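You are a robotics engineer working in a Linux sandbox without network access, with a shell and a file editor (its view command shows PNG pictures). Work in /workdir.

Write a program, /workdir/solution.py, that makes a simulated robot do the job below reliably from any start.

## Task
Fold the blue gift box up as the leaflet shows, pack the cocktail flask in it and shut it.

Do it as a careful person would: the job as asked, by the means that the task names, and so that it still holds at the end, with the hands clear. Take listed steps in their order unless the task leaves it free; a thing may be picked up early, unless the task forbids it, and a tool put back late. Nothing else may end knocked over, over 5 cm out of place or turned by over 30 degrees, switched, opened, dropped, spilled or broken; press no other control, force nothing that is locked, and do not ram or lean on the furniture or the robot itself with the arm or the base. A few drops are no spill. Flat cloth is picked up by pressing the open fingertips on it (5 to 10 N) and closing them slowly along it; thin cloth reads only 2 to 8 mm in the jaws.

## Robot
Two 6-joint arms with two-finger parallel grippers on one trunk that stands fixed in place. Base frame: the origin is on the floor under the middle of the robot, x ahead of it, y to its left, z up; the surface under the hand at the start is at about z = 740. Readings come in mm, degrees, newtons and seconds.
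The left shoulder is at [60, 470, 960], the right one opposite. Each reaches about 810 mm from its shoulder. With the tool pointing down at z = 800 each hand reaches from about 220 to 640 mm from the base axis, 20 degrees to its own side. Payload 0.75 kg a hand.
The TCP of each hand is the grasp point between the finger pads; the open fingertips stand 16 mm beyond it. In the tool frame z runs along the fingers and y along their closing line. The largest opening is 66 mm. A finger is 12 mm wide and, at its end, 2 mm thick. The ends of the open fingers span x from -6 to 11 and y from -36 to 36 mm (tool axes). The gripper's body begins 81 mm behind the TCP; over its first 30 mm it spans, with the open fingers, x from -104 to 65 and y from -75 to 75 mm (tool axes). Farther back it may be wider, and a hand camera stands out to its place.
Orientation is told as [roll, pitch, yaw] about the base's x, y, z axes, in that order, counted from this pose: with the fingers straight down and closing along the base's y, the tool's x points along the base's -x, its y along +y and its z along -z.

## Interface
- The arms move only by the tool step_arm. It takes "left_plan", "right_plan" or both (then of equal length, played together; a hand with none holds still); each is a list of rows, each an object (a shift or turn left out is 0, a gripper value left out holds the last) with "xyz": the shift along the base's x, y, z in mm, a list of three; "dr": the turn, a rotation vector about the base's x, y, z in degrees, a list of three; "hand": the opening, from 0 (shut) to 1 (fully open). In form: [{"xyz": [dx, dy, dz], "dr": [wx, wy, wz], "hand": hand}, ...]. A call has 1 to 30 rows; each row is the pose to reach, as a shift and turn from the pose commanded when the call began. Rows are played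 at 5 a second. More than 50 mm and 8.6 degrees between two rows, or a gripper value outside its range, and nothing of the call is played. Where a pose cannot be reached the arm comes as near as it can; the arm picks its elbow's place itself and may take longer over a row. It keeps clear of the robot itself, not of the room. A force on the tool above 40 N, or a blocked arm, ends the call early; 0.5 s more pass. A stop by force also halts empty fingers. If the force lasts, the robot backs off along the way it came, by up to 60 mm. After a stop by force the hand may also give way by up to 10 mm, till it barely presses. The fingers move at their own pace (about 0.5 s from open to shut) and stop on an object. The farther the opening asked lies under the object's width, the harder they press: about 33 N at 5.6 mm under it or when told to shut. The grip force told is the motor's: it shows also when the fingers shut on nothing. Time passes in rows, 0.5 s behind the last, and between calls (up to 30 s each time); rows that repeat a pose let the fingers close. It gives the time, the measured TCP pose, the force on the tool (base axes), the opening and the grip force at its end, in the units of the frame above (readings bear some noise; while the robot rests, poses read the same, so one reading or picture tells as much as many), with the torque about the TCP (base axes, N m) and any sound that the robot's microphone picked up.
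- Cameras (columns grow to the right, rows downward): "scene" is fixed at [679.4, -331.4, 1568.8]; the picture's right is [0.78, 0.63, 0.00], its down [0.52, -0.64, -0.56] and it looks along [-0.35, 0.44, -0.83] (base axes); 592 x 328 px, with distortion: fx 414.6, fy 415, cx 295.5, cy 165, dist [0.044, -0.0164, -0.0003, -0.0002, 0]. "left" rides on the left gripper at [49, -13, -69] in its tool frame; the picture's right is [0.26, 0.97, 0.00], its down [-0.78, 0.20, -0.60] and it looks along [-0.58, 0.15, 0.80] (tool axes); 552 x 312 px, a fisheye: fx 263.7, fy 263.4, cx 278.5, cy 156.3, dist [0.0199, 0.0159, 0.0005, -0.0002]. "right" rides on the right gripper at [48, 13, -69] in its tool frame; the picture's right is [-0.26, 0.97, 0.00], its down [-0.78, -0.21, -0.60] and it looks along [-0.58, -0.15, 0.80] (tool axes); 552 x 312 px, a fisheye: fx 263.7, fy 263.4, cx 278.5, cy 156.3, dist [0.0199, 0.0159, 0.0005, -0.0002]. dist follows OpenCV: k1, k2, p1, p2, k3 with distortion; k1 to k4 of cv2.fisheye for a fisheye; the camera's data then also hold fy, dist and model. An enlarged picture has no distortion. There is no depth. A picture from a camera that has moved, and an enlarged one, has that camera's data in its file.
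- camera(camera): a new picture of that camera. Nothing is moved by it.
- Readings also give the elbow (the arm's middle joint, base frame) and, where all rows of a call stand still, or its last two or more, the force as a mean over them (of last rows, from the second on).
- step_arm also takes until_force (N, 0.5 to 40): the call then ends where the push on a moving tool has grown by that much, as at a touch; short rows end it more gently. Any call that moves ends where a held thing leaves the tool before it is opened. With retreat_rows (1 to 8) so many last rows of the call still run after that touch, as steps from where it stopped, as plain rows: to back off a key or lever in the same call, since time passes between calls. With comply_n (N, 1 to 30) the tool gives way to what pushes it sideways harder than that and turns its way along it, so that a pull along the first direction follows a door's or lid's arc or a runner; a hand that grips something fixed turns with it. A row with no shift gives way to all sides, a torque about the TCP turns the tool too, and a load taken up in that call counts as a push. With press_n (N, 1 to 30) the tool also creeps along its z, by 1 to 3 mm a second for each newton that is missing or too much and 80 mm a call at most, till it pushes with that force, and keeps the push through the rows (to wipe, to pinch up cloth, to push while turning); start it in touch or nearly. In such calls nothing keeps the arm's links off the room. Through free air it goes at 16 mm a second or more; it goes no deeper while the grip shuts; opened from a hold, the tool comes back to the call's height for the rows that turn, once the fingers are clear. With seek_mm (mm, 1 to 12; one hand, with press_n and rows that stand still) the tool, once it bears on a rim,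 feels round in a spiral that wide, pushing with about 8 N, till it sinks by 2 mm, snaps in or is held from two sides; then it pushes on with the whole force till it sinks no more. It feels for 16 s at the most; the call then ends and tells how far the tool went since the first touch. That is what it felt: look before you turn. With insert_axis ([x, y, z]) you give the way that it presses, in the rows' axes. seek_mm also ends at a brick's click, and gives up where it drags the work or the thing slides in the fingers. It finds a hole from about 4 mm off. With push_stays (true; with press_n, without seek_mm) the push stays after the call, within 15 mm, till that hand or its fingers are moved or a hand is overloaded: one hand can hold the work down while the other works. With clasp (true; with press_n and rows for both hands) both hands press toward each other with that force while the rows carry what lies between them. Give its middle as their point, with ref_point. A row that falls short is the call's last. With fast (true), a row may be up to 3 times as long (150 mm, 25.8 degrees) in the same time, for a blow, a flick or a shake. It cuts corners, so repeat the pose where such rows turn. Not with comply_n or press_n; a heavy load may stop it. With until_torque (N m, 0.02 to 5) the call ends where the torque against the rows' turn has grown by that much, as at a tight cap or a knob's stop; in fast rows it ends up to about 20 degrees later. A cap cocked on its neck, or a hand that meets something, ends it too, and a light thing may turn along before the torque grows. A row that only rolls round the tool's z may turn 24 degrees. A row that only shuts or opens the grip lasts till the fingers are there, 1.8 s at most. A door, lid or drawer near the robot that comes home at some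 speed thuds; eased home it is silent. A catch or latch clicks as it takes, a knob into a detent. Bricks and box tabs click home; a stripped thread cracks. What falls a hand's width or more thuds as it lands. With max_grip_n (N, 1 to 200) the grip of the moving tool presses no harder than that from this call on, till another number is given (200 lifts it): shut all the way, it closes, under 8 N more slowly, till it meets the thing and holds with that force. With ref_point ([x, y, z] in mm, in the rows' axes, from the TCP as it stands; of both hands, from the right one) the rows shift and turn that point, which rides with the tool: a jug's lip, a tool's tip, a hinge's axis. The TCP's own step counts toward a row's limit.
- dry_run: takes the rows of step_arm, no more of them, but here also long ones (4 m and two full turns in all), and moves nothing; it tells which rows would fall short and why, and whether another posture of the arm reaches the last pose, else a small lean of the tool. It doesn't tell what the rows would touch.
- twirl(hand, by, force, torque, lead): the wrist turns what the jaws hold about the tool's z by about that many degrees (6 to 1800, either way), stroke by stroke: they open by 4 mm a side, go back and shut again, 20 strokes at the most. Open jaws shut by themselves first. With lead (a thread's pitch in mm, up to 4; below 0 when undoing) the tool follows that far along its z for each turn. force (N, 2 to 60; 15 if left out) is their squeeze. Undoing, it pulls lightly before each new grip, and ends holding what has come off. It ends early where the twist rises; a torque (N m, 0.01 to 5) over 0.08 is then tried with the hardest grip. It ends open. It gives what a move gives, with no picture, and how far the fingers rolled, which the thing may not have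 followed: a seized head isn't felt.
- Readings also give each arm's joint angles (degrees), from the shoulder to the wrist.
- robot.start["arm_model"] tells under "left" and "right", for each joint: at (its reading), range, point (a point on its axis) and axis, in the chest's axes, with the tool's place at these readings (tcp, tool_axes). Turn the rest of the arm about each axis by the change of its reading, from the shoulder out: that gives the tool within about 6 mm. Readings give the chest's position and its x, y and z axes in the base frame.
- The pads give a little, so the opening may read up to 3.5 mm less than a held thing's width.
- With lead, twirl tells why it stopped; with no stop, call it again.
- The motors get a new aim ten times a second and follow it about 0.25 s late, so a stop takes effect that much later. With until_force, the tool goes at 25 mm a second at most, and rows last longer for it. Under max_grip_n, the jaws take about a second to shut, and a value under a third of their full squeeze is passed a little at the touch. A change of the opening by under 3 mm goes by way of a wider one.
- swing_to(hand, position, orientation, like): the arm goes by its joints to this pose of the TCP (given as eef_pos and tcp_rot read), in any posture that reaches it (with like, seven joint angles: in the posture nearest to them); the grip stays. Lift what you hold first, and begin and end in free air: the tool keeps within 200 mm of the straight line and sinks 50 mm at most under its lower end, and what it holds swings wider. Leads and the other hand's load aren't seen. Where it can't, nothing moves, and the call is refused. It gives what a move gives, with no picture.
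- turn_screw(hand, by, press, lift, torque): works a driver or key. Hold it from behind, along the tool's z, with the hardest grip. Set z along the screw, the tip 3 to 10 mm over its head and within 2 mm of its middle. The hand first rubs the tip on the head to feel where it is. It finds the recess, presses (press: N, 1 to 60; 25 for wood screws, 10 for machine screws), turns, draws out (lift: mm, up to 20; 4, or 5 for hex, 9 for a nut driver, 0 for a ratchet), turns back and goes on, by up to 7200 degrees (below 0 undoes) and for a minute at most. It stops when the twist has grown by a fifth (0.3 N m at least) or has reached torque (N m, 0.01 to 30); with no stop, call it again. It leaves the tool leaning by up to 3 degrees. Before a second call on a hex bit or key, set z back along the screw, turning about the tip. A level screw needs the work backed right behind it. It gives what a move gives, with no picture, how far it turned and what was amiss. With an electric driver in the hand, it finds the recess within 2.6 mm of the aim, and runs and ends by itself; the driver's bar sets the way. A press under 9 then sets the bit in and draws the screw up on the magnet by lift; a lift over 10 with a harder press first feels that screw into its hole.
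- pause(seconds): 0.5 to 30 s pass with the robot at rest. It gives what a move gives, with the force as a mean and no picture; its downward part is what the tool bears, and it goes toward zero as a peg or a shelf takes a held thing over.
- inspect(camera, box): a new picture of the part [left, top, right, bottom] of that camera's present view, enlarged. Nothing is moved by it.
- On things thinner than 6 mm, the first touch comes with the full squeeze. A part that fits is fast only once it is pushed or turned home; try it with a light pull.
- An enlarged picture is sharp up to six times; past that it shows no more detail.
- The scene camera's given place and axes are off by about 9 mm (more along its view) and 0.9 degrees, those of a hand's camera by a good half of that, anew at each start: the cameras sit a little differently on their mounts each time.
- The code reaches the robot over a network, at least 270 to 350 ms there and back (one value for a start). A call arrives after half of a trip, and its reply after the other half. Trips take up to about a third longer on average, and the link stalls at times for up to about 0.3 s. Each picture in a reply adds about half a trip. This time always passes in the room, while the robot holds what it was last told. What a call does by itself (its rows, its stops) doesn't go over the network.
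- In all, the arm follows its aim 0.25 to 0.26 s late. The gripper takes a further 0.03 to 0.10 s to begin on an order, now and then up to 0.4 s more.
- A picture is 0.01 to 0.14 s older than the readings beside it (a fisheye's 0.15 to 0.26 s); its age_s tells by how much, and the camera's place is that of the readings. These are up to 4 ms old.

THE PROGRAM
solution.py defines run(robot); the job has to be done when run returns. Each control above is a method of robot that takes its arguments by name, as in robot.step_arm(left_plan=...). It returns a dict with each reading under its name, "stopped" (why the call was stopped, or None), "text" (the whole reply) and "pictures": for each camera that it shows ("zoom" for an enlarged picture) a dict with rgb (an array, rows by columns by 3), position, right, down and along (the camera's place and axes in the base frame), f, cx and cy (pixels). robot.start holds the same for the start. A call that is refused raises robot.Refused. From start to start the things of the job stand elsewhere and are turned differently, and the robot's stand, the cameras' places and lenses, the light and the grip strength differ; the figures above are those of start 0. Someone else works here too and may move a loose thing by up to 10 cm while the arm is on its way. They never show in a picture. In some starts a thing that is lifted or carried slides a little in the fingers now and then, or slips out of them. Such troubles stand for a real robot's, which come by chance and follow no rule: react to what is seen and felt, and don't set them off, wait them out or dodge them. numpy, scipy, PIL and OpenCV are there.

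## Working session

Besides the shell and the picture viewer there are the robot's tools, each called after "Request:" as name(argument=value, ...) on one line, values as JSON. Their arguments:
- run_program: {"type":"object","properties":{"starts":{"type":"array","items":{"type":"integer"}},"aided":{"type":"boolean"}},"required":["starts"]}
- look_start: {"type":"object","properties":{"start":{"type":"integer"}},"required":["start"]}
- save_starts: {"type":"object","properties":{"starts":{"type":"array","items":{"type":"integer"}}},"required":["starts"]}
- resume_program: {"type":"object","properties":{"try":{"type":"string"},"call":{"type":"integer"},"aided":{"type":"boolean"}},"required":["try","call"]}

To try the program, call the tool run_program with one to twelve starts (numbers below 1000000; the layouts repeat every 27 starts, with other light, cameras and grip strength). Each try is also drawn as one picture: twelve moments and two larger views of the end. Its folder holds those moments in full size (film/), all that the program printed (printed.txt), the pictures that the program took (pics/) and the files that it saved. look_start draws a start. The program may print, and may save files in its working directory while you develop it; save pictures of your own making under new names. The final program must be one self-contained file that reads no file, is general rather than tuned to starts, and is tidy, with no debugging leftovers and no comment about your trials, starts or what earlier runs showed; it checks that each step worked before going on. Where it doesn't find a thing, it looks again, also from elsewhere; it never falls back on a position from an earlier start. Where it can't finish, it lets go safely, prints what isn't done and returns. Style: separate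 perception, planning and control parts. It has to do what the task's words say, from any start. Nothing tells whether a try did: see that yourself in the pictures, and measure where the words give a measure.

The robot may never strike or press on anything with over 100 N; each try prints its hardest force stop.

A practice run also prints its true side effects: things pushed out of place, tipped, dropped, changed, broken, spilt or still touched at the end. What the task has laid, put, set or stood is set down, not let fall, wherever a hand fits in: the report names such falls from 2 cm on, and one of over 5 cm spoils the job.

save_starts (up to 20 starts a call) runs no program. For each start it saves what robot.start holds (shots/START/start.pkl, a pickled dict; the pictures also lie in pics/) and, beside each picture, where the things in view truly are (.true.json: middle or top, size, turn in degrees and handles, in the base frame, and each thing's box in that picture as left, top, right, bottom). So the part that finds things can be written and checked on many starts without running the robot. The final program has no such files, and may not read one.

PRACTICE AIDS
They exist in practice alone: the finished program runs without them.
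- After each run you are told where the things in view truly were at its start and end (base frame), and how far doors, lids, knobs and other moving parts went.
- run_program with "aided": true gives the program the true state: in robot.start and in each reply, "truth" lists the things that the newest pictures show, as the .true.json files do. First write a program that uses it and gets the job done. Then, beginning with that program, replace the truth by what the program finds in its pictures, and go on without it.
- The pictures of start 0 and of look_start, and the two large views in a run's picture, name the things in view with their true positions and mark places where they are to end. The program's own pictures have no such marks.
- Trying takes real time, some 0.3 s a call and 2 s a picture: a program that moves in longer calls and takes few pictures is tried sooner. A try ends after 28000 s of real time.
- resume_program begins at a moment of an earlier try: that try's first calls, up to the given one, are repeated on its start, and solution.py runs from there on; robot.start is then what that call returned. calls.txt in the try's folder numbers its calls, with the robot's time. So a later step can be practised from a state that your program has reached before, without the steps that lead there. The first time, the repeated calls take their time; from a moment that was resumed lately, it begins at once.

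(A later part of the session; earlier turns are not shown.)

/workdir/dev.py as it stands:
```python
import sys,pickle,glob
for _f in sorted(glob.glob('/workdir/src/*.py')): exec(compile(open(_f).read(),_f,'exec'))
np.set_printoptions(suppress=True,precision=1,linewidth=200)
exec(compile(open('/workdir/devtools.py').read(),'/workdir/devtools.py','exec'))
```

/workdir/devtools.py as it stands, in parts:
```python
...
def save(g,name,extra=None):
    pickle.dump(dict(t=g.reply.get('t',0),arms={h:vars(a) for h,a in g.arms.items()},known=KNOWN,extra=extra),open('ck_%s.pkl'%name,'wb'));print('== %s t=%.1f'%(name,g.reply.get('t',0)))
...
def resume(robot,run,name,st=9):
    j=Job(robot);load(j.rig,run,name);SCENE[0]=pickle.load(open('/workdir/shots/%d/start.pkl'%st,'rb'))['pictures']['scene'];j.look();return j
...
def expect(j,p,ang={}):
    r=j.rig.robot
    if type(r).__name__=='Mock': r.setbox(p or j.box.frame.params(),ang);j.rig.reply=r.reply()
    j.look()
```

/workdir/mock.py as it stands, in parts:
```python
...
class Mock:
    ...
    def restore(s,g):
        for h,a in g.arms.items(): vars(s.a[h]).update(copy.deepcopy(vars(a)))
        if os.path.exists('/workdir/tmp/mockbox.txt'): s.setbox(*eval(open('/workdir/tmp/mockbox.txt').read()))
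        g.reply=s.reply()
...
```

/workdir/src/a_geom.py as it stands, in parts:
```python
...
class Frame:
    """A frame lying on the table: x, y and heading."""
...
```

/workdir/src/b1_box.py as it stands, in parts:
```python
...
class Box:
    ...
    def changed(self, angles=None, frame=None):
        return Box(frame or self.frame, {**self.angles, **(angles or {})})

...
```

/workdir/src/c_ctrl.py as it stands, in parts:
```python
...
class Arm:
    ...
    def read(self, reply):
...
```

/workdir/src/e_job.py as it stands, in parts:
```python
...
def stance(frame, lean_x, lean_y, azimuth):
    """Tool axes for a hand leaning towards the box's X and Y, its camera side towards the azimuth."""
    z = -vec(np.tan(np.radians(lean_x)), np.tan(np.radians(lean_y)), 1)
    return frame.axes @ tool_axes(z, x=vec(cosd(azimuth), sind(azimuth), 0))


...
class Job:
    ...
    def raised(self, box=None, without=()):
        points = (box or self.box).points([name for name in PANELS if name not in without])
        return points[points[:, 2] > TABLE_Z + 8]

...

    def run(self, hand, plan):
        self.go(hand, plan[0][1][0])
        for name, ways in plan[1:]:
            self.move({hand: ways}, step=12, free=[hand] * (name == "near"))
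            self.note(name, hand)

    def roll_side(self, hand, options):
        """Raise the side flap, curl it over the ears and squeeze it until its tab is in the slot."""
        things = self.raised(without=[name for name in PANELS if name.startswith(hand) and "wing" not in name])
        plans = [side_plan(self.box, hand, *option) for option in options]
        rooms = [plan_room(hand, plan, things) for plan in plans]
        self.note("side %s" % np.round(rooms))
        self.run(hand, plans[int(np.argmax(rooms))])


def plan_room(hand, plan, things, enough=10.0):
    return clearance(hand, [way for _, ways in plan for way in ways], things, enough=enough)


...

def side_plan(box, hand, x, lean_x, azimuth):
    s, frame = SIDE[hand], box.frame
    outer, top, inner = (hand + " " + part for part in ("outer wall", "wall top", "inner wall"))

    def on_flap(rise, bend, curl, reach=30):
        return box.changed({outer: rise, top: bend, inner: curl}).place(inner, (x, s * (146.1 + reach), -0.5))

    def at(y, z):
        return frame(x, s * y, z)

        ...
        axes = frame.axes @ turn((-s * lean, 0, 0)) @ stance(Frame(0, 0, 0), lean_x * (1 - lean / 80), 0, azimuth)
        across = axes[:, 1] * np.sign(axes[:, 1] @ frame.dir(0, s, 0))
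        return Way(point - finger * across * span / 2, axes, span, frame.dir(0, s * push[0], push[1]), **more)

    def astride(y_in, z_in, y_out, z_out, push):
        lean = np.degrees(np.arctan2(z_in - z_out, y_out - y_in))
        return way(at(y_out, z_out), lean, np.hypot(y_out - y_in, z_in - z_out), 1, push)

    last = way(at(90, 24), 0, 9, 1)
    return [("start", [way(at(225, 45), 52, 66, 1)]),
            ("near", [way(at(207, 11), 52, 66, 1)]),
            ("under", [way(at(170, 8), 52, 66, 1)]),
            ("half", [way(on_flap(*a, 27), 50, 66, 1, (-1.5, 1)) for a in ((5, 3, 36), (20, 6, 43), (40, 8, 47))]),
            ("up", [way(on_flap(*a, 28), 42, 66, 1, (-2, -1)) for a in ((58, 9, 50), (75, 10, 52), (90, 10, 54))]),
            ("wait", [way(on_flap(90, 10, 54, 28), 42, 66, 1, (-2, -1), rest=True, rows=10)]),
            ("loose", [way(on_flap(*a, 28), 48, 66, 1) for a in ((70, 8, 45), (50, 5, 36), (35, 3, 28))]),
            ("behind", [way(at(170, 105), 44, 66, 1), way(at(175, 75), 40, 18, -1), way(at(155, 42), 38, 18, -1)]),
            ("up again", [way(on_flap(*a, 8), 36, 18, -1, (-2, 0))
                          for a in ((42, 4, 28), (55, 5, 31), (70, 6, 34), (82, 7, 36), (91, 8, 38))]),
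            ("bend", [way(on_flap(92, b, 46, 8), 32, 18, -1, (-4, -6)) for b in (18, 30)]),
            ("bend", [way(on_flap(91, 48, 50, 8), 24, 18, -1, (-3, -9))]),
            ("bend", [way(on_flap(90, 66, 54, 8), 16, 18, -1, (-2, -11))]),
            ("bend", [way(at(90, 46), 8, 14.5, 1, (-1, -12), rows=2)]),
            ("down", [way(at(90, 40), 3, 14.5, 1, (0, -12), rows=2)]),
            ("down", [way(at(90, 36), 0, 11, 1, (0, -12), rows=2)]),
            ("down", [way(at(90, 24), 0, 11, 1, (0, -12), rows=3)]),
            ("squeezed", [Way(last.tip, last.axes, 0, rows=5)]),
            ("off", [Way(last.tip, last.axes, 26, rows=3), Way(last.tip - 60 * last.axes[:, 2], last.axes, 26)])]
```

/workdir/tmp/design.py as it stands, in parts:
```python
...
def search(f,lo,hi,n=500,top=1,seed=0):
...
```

Request:
resume_program(try="runs/043_start9", call=88, aided=true)

```text
start 9: the program ran to its end; ended at 339 s after 18 calls; force stops 0; side effects: w box is still touched; picture: runs/047_start9/film.png
truly, at the start (base frame, mm): blue gift box middle [314.0, 98.0, 741.0], turned -86.0 degrees; cocktail flask middle [482.0, -138.0, 752.0], turned -127.0 degrees; blue gift box inside top [318.0, 98.0, 743.0], turned -86.0 degrees; blue gift box right inner wall middle [324.0, -73.0, 741.0], turned to 0.0 degrees (shut 90.0, open 0.0); blue gift box right wall top middle [322.0, -45.0, 741.0], turned to -0.0 degrees (shut 90.0, open 0.0); blue gift box right outer wall middle [321.0, -16.0, 741.0], turned to -0.0 degrees (shut 90.0, open 0.0); blue gift box left outer wall middle [307.0, 212.0, 741.0], turned to -0.0 degrees (shut 90.0, open 0.0); blue gift box right back ear middle [396.0, -5.0, 741.0], turned to 0.0 degrees (shut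 90.0, open 0.0); blue gift box back wall middle [391.0, 102.0, 741.0], turned to -0.0 degrees (shut 90.0, open 0.0); blue gift box left back ear middle [382.0, 209.0, 741.0], turned to 0.0 degrees (shut 90.0, open 0.0); blue gift box left wall top middle [305.0, 240.0, 741.0], turned to -0.0 degrees (shut 90.0, open 0.0); blue gift box front wall middle [237.0, 93.0, 741.0], turned to 0.0 degrees (shut 90.0, open 0.0); blue gift box left front ear middle [231.0, 200.0, 741.0], turned to -0.0 degrees (shut 90.0, open 0.0); blue gift box right front ear middle [245.0, -14.0, 741.0], turned to -0.0 degrees (shut 90.0, open 0.0); blue gift box left inner wall middle [303.0, 268.0, 741.0], turned to 0.0 degrees (shut 90.0, open 0.0); blue gift box lid middle [466.0, 107.0, 741.0], turned to -0.0 degrees (shut 90.0, open 0.0)
truly, at the end (base frame, mm): blue gift box middle [420.0, 78.0, 741.0], turned -93.0 degrees; cocktail flask middle [482.0, -138.0, 752.0], turned -127.0 degrees; blue gift box inside top [424.0, 78.0, 743.0], turned -93.0 degrees; blue gift box left inner wall middle [426.0, 177.0, 802.0], turned to 65.2 degrees (shut 90.0, open 0.0); blue gift box front wall middle [364.0, 81.0, 766.0], turned to 78.0 degrees (shut 90.0, open 0.0); blue gift box back wall middle [478.0, 75.0, 766.0], turned to 75.9 degrees (shut 90.0, open 0.0); blue gift box right outer wall middle [414.0, -36.0, 742.0], turned to 0.2 degrees (shut 90.0, open 0.0); blue gift box left front ear middle [391.0, 167.0, 770.0], turned to 84.9 degrees (shut 90.0, open 0.0); blue gift box left wall top middle [427.0, 198.0, 786.0], turned to 28.9 degrees (shut 90.0, open 0.0); blue gift box right front ear middle [357.0, -26.0, 765.0], turned to -1.2 degrees (shut 90.0, open 0.0); blue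 gift box right back ear middle [472.0, -32.0, 765.0], turned to -1.1 degrees (shut 90.0, open 0.0); blue gift box left outer wall middle [426.0, 182.0, 762.0], turned to 52.7 degrees (shut 90.0, open 0.0); blue gift box right wall top middle [412.0, -64.0, 742.0], turned to 0.0 degrees (shut 90.0, open 0.0); blue gift box left back ear middle [462.0, 165.0, 770.0], turned to 78.9 degrees (shut 90.0, open 0.0); blue gift box left lid wing middle [502.0, 169.0, 840.0], turned to 0.2 degrees (shut 90.0, open 0.0); blue gift box lid middle [497.0, 74.0, 839.0], turned to -0.3 degrees (shut 90.0, open 0.0)
truly, parts that move: blue gift box right inner wall turns from 90 (shut) to 0 (open) degrees: 0 at the start, 0 to 0 on the way, 0 at the end; blue gift box right wall top turns from 90 (shut) to 0 (open) degrees: -0 at the start, -0 to -0 on the way, 0 at the end; blue gift box right outer wall turns from 90 (shut) to 0 (open) degrees: -0 at the start, -0 to 0.3 on the way, 0.2 at the end; blue gift box left outer wall turns from 90 (shut) to 0 (open) degrees: -0 at the start, -0 to 94.7 on the way, 52.7 at the end; blue gift box right back ear turns from 90 (shut) to 0 (open) degrees: 0 at the start, -1.1 to 0 on the way, -1.1 at the end; blue gift box back wall turns from 90 (shut) to 0 (open) degrees: -0 at the start, -0 to 75.9 on the way, 75.9 at the end; blue gift box left back ear turns from 90 (shut) to 0 (open) degrees: 0 at the start, 0 to 106.6 on the way, 78.9 at the end; blue gift box left wall top turns from 90 (shut) to 0 (open) degrees: -0 at the start, -0 to 52.4 on the way, 28.9 at the end
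side [8. 5.]  bw=74 fw=78 lbe=79 lfe=85 liw=27 box 420 79 741 h-3 t0 
near [-15.8 186.6  36.7] e[-0.8 -0.1 -0.3] 0.2 F[-5.  0.  4.] g66.1 
under [-14.6 149.8  34.9] e[0.3 0.1 0.9] 0.2 F[-4.  1.  4.] g66.1 
half [-13.8 109.6  94.5] e[ 1.1 -0.9  2.8] 0.5 F[ 2.  1. -7.] g66.1 liw=43 low=40 lwt=7 
up [-14.5  37.9  98.1] e[ 0.4 -0.7  2.7] 0.6 F[-5.  5.  5.] g65.8 lbe=89 lfe=89 liw=51 low=89 lwt=10 
wait [-15.2  37.3  97.4] e[-0.3 -1.3  2.1] 0.3 F[ 1.  1. -1.] g65.8 lbe=90 lfe=90 low=90 
loose [-14.9 128.4  83.9] e[-0.1  1.6 -0.4] 0.4 F[ 1. -0.  3.] g66.1 lbe=79 lfe=85 liw=28 low=48 
behind [-15.4 162.2  37. ] e[-0.5 -0.1  0.6] 0.4 F[-3.  2.  4.] g17.9 
up again [-14.2  89.4  61.4] e[ 0.7 -0.   0.6] 0.5 F[-6.  5.  3.] g17.9 lbe=91 lfe=91 liw=33 low=91 lwt=5 
bend [-14.   82.2  58.3] e[ 0.7 -1.4  1.2] 0.5 F[-4.  5. 10.] g18.5 lbe=106 lfe=112 liw=51 low=94 lwt=14 
bend [-14.   81.6  58. ] e[ 0.7 -1.2  3.9] 1.1 F[1. 2. 5.] g18.5 lbe=107 lfe=114 liw=55 low=95 lwt=18 
bend [-18.2  82.1  46. ] e[-3.4 -1.4 -4.6] 0.8 F[ 3. -2.  6.] g18.5 lbe=88 lfe=89 liw=85 low=87 lwt=52 
bend [-18.1  80.4  44.7] e[0. 0. 0.] 0.0 F[ 4. -5. -1.] g27.2 lfe=88 low=85 lwt=42 stopped in row 2 (left hand): the held thing left the tool; the commanded pose is now the measured one
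down [-17.5  80.6  43.9] e[0. 0. 0.] 0.0 F[ 4. -4. -0.] g28.0 liw=88 lwt=40 box 420 80 741 h-3 t0 stopped in row 2 (left hand): the held thing left the tool; the commanded pose is now the measured one
down [-16.9  82.1  43.6] e[-1.7 -2.2  7.6] 1.5 F[-8.  7. 20.] g13.4 bw=75 lbe=90 lfe=89 liw=112 low=90 lwt=44 
down [-16.   80.9  39.8] e[ 0.2 -3.6 15.8] 2.0 F[-6.  4. 29.] g14.3 lbe=91 lfe=91 liw=113 lwt=45 box 421 79 741 h-3 t0 
squeezed [-15.9  81.7  39.4] e[ 3.4 -4.4 15.4] 2.3 F[ 0. -1.  3.] g13.4 bw=76 lbe=90 lfe=89 liw=114 lwt=47 box 422 78 742 h-4 t0 
off [-30.3  84.5  91.1] e[ 1.9 -2.2  9.4] 1.5 F[ 5. -5. -4.] g26.3 lbe=79 lfe=85 liw=65 low=53 lwt=29 box 420 78 741 h-3 t0 
== side t=339.1
```

```bash
cd /workdir
python3 - <<'E'
s=open('src/e_job.py').read()
s=s.replace('''    def run(self, hand, plan):''','''    def nudge_wall(self, hand, wall, stances):
        """Set a wall as upright as its crease will leave it."""
        plans = [nudge_plan(self.box, hand, wall, stance(self.box.frame, *s)) for s in stances]
        rooms = [plan_room(hand, plan, self.raised(without=[wall + " wall", "%s %s ear" % (hand, wall)])) for plan in plans]
        self.note("nudge %s" % np.round(rooms))
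        self.run(hand, plans[int(np.argmax(rooms))])

    def run(self, hand, plan):''')
s=s.replace('''def side_plan(''','''def nudge_plan(box, hand, wall, axes):
    inward = 1 if wall == "front" else -1

    def way(x, y=74.0, **more):
        return Way(box.frame(inward * (x - 51.5), SIDE[hand] * y, 24), axes, 0, **more)

    start = way(-32)
    back = Way(start.tip - 70 * axes[:, 2], axes, 0)
    return [("start", [back]), ("near", [start]), ("pushed", [way(-15), way(-7, push=box.frame.dir(inward, 0, 0), rows=4)]),
            ("off", [way(-15, rows=2), start, back])]


def side_plan(''')
a=s.index('            ("bend", [way(on_flap(92, b');b=s.index('            ("squeezed"')
s=s[:a]+'''            ("bend", [way(on_flap(92, b, 46, 9), 32, 18, -1, (-4, -6)) for b in (18, 30)]),
            ("bend", [way(on_flap(91, 48, 50, 9), 24, 18, -1, (-3, -9))]),
            ("bend", [way(on_flap(90, 66, 54, 9), 16, 18, -1, (-2, -10))]),
            ("bend", [way(at(90, 44), 6, 18, 1, (-1, -10), rows=2)]),
            ("down", [way(at(90, 36), 2, 18, 1, (0, -8), rows=2)]),
            ("down", [way(at(90, 32), 0, 11, 1, (0, -10), rows=2)]),
            ("down", [way(at(90, 22), 0, 11, 1, (0, -10), rows=3)]),
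'''+s[b:]
s=s.replace("last = way(at(90, 24)","last = way(at(90, 22)")
open('src/e_job.py','w').write(s)
E
cat > solution.py <<'E'
exec(open('/workdir/dev.py').read())
def run(robot):
    j=resume(robot,'043','lefts');g=j.rig;expect(j,(420,79,-3),{'back wall':76,'front wall':78,'left back ear':79,'left front ear':85,'left inner wall':27})
    j.nudge_wall(L,'back',[(lx,ly,-166) for lx in(-5,5,15,25) for ly in(45,55)]);j.look()
    j.nudge_wall(L,'front',[(lx,40,az) for lx in(0,-10) for az in (-166,-11)]);j.look();save(g,'nudged')
    j.roll_side(L,[(-15,-16,180),(-10,-18,180)]);save(g,'side')
E
python3 mock.py 9 | cut -c1-100 | grep -E "^(nudge|side|MOCK)"
```

```text
nudge [-10.  -6. -11.  -7. -12.  -6. -11.  -6.]  bw=76 fw=78 lbe=79 lfe=85 liw=27 box 420 79 741 h-3
nudge [10. 10. 10. 10.]  
side [8. 7.]  
MOCK done: 28 calls 56 s
```

```bash
cd /workdir && sed -i 's/def way(x, y=74.0, \*\*more)/def way(x, y=78.0, **more)/; s/SIDE\[hand\] \* y, 24), axes/SIDE[hand] * y, 20), axes/' src/e_job.py && cat > tmp/d3.py <<'E'
exec(open('/workdir/tmp/design.py').read())
exec(open('/workdir/dev.py').read())
P=eval(sys.argv[1]);hand=sys.argv[2];s=SIDE[hand]
ang={'back wall':76,'front wall':84,'left inner wall':27,'right inner wall':27,hand+' back ear':80,hand+' front ear':80}
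box=Box(Frame(*P),ang)
for wall in('back',):
    pts=raised(box,'%s %s ear'%(hand,wall),wall+' wall')
    f=lambda lx,ly,az:plan_room(hand,nudge_plan(box,hand,wall,stance(box.frame,lx,s*ly,az)),pts,20)
    print(P,hand,wall,search(f,(-25,20,-180),(55,62,180),500,4))
E
python3 tmp/d3.py "(420,79,-3)" left > tmp/b.txt & python3 tmp/d3.py "(410,70,0)" right; wait; cat tmp/b.txt
```

```text
(410, 70, 0) right back [(np.float64(1.5), array([ 1., 58., 16.])), (np.float64(1.0), array([  12.,   58., -166.])), (0.5, array([ 11.,  58., 149.])), (0.4, array([   4.,   56., -180.]))]
(420, 79, -3) left back [(3.2, array([28., 56., 70.])), (1.6, array([  2.,  57., -14.])), (1.2, array([  9.,  58., -10.])), (0.5, array([  12.,   58., -180.]))]
```

```bash
cd /workdir && python3 - <<'E'
s=open('src/e_job.py').read()
a=s.index('def nudge_plan(');b=s.index('def side_plan(')
s=s[:a]+'''def nudge_plan(box, hand, wall, axes):
    """The front wall is pushed near its end, the back wall by the lid's wing."""
    inward, y, z, far, near = (1, 74, 24, -32, -7) if wall == "front" else (-1, 106, 112, -58, -4)

    def way(x, **more):
        return Way(box.frame(inward * (x - 51.5), SIDE[hand] * y, z), axes, 0, **more)

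    back = Way(way(far).tip - 50 * axes[:, 2], axes, 0)
    return [("start", [back]), ("near", [way(far)]),
            ("pushed", [way(near - 8), way(near, push=box.frame.dir(inward, 0, 0), rows=4)]),
            ("off", [way(near - 12, rows=3), way(far), back])]


'''+s[b:]
s=s.replace('''self.raised(without=[wall + " wall", "%s %s ear" % (hand, wall)])) for plan in plans]''','''things) for plan in plans]''')
s=s.replace('''        plans = [nudge_plan(''','''        things = self.raised(self.box.changed({wall + " wall": 102}))
        plans = [nudge_plan(''')
open('src/e_job.py','w').write(s)
E
sed -i 's/for lx in(-5,5,15,25) for ly in(45,55)\]/for lx in(0,10) for ly in(35,45)]/' solution.py; python3 mock.py 9 | cut -c1-100 | grep -E "^(nudge|side|MOCK)"
```

```text
nudge [10. 10. 10. 10.]  bw=76 fw=78 lbe=79 lfe=85 liw=27 box 420 79 741 h-3 t0 
nudge [-0.  0.  2.  1.]  
side [8. 7.]  
MOCK done: 28 calls 57 s
```

Request:
resume_program(try="runs/043_start9", call=88, aided=true)

```text
start 9: the program ran to its end; ended at 360 s after 26 calls; force stops 1, the hardest at 43 N; side effects: none; picture: runs/048_start9/film.png
truly, at the start (base frame, mm): blue gift box middle [314.0, 98.0, 741.0], turned -86.0 degrees; cocktail flask middle [482.0, -138.0, 752.0], turned -127.0 degrees; blue gift box inside top [318.0, 98.0, 743.0], turned -86.0 degrees; blue gift box right inner wall middle [324.0, -73.0, 741.0], turned to 0.0 degrees (shut 90.0, open 0.0); blue gift box right wall top middle [322.0, -45.0, 741.0], turned to -0.0 degrees (shut 90.0, open 0.0); blue gift box right outer wall middle [321.0, -16.0, 741.0], turned to -0.0 degrees (shut 90.0, open 0.0); blue gift box left outer wall middle [307.0, 212.0, 741.0], turned to -0.0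 degrees (shut 90.0, open 0.0); blue gift box right back ear middle [396.0, -5.0, 741.0], turned to 0.0 degrees (shut 90.0, open 0.0); blue gift box back wall middle [391.0, 102.0, 741.0], turned to -0.0 degrees (shut 90.0, open 0.0); blue gift box left back ear middle [382.0, 209.0, 741.0], turned to 0.0 degrees (shut 90.0, open 0.0); blue gift box left wall top middle [305.0, 240.0, 741.0], turned to -0.0 degrees (shut 90.0, open 0.0); blue gift box front wall middle [237.0, 93.0, 741.0], turned to 0.0 degrees (shut 90.0, open 0.0); blue gift box left front ear middle [231.0, 200.0, 741.0], turned to -0.0 degrees (shut 90.0, open 0.0); blue gift box right front ear middle [245.0, -14.0, 741.0], turned to -0.0 degrees (shut 90.0, open 0.0); blue gift box left inner wall middle [303.0, 268.0, 741.0], turned to 0.0 degrees (shut 90.0, open 0.0); blue gift box lid middle [466.0, 107.0, 741.0], turned to -0.0 degrees (shut 90.0, open 0.0)
truly, at the end (base frame, mm): blue gift box middle [417.0, 75.0, 741.0], turned -92.0 degrees; cocktail flask middle [482.0, -138.0, 752.0], turned -127.0 degrees; blue gift box inside top [421.0, 75.0, 743.0], turned -92.0 degrees; blue gift box left inner wall middle [421.0, 175.0, 803.0], turned to 63.9 degrees (shut 90.0, open 0.0); blue gift box front wall middle [362.0, 77.0, 766.0], turned to 81.6 degrees (shut 90.0, open 0.0); blue gift box back wall middle [478.0, 73.0, 765.0], turned to 67.8 degrees (shut 90.0, open 0.0); blue gift box left wall top middle [422.0, 195.0, 786.0], turned to 27.2 degrees (shut 90.0, open 0.0); blue gift box left front ear middle [387.0, 163.0, 769.0], turned to 84.9 degrees (shut 90.0, open 0.0); blue gift box right outer wall middle [413.0, -39.0, 742.0], turned to 0.8 degrees (shut 90.0, open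 0.0); blue gift box left outer wall middle [421.0, 179.0, 762.0], turned to 52.9 degrees (shut 90.0, open 0.0); blue gift box right front ear middle [358.0, -30.0, 765.0], turned to -1.1 degrees (shut 90.0, open 0.0); blue gift box right back ear middle [474.0, -34.0, 764.0], turned to -1.0 degrees (shut 90.0, open 0.0); blue gift box left back ear middle [461.0, 163.0, 772.0], turned to 78.8 degrees (shut 90.0, open 0.0); blue gift box right wall top middle [412.0, -68.0, 742.0], turned to 1.2 degrees (shut 90.0, open 0.0); blue gift box left lid wing middle [507.0, 167.0, 837.0], turned to 13.6 degrees (shut 90.0, open 0.0); blue gift box lid middle [508.0, 72.0, 835.0], turned to -0.7 degrees (shut 90.0, open 0.0)
truly, parts that move: blue gift box right inner wall turns from 90 (shut) to 0 (open) degrees: 0 at the start, 0 to 0 on the way, 0 at the end; blue gift box right wall top turns from 90 (shut) to 0 (open) degrees: -0 at the start, -0 to 1.2 on the way, 1.2 at the end; blue gift box right outer wall turns from 90 (shut) to 0 (open) degrees: -0 at the start, -0 to 0.8 on the way, 0.8 at the end; blue gift box left outer wall turns from 90 (shut) to 0 (open) degrees: -0 at the start, -0 to 93.8 on the way, 52.9 at the end; blue gift box right back ear turns from 90 (shut) to 0 (open) degrees: 0 at the start, -1.1 to 0 on the way, -1 at the end; blue gift box back wall turns from 90 (shut) to 0 (open) degrees: -0 at the start, -0 to 80.1 on the way, 67.8 at the end; blue gift box left back ear turns from 90 (shut) to 0 (open) degrees: 0 at the start, 0 to 103.9 on the way, 78.8 at the end; blue gift box left wall top turns from 90 (shut) to 0 (open) degrees: -0 at the start, -0 to 56.3 on the way, 27.2 at the end
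nudge [10. 10. 10. 10.]  bw=74 fw=78 lbe=79 lfe=85 liw=27 box 420 79 741 h-3 t0 
near [109.3 103.6 112.7] e[-0.1 -2.3  0.7] 0.2 F[-9.  2.  2.] g0.0 
pushed [ 57.  109.4 111. ] e[ 1.2  3.3 -1. ] 0.8 F[ 9. -2. -4.] g0.0 bw=80 llw=33 l=4 rlw=-8 
off [110.5 136.5 151.6] e[ 0.8  1.7 -1.4] 0.4 F[ 2. -1. -5.] g0.0 bw=68 llw=14 l=0 
nudge [-0.  0.  2.  1.]  
near [-83.1  75.3  24.4] e[0.4 1.4 0.4] 0.2 F[-3.  3.  3.] g0.0 
pushed [-57.5  75.   24.1] e[1.  1.1 0.1] 0.3 F[-7.  3.  3.] g0.0 fw=90 
off [-89.4 107.1  63.2] e[0.7 1.3 1.2] 0.2 F[ 4. -3. -7.] g0.0 fw=84 
== nudged t=322.7
side [7. 7.]  
near [-15.3 185.7  36.6] e[-0.3 -1.  -0.4] 0.2 F[-5.  2.  4.] g66.1 
under [-15.1 148.8  34.1] e[-0.1 -0.9  0.1] 0.4 F[-4.  1.  4.] g66.1 
half [-13.1 108.   94.2] e[ 1.8 -2.6  2.5] 0.6 F[ 2.  1. -6.] g66.1 liw=42 low=42 lwt=7 
up [-14.2  36.5  97.6] e[ 0.7 -2.1  2.3] 0.3 F[-5.  6.  4.] g66.1 fw=83 lbe=91 lfe=91 liw=49 low=91 lwt=10 
wait [-14.3  36.   97.9] e[ 0.5 -2.6  2.5] 0.2 F[-4.  3.  1.] g66.1 lfe=92 
loose [-14.5 125.3  83.7] e[ 0.3 -1.5 -0.5] 0.3 F[ 2. -1.  3.] g66.1 lbe=79 lfe=85 liw=28 low=49 
behind [-14.  160.7  36.2] e[ 0.7 -1.6 -0.3] 0.3 F[-5.  2.  4.] g17.9 
up again [-14.1  87.6  61. ] e[ 0.6 -1.9  0.1] 0.3 F[-7.  6.  4.] g17.6 lbe=94 lfe=102 liw=36 low=92 lwt=7 
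bend [-14.1  81.4  57.4] e[ 0.8 -1.2  0.1] 0.3 F[-5.  7. 10.] g18.2 fw=82 lbe=99 lfe=126 liw=51 low=94 lwt=20 
bend [-14.1  80.5  56.2] e[ 0.7 -1.3  2.3] 0.7 F[1. 3. 4.] g18.2 lbe=101 lfe=128 liw=53 lwt=30 
bend [-14.3  79.1  51.2] e[ 0.7 -3.3  1.1] 0.7 F[-3.  4. 13.] g18.5 lbe=104 lfe=112 liw=56 low=93 lwt=56 
bend [-16.1  80.   42.6] e[-1.4 -1.4 -2.3] 0.7 F[-2.  1. 11.] g19.0 bw=67 lbe=89 lfe=89 liw=101 low=88 lwt=41 box 419 79 741 h-3 t0 
down [-14.9  78.9  40. ] e[-0.1 -2.5  3.7] 0.4 F[-6.  5. 20.] g19.9 liw=106 low=89 lwt=39 box 420 79 741 h-3 t0 
down [-15.1  79.3  40. ] e[ 0.  -5.6  8. ] 1.3 F[-9.  8. 24.] g18.8 liw=109 lwt=37 
down [-15.7  78.9  40.2] e[0. 0. 0.] 0.0 F[-2.  3.  4.] g19.0 lbe=90 lwt=36 stopped in row 3 (left hand): the force on the tool passed its limit at 43 N (the readings are from after the stop); the commanded pose is now the measured one
squeezed [-15.1  79.   40.7] e[ 4.9 -7.8 18.7] 2.2 F[-9.  6. 21.] g19.0 lbe=89 liw=111 lwt=34 box 422 77 741 h-5 t0 
off [-24.5  85.   87.3] e[ 3.1 -5.3  7.6] 1.3 F[ 5. -6. -4.] g25.8 bw=68 lbe=79 lfe=85 liw=64 low=53 lwt=27 box 417 75 741 h-2 t0 
== side t=360.2
```

```bash
cd /workdir && ls src tmp && wc -l src/*.py devtools.py dev.py solution.py
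```

```text
src:
a_geom.py
b1_box.py
b2_space.py
c_ctrl.py
e_job.py

tmp:
a.png
b.png
b.txt
cal.py
d1.py
d2.py
d3.py
d4.py
design.py
eargrip.py
eargrip2.py
eargrip3.py
exp25.py
explib.py
f.txt
g.png
geo.py
grid.py
id.py
id2.py
id3.py
kp.py
m0.png
m1.png
m2.png
maps.py
mont.py
pnp.pkl
pnp.py
rect.png
rect.py
sil.py
stiff.py
stiff2.py
t.py
tab.py
  157 src/a_geom.py
   85 src/b1_box.py
  130 src/b2_space.py
  234 src/c_ctrl.py
  254 src/e_job.py
   71 devtools.py
    4 dev.py
    6 solution.py
  941 total
```

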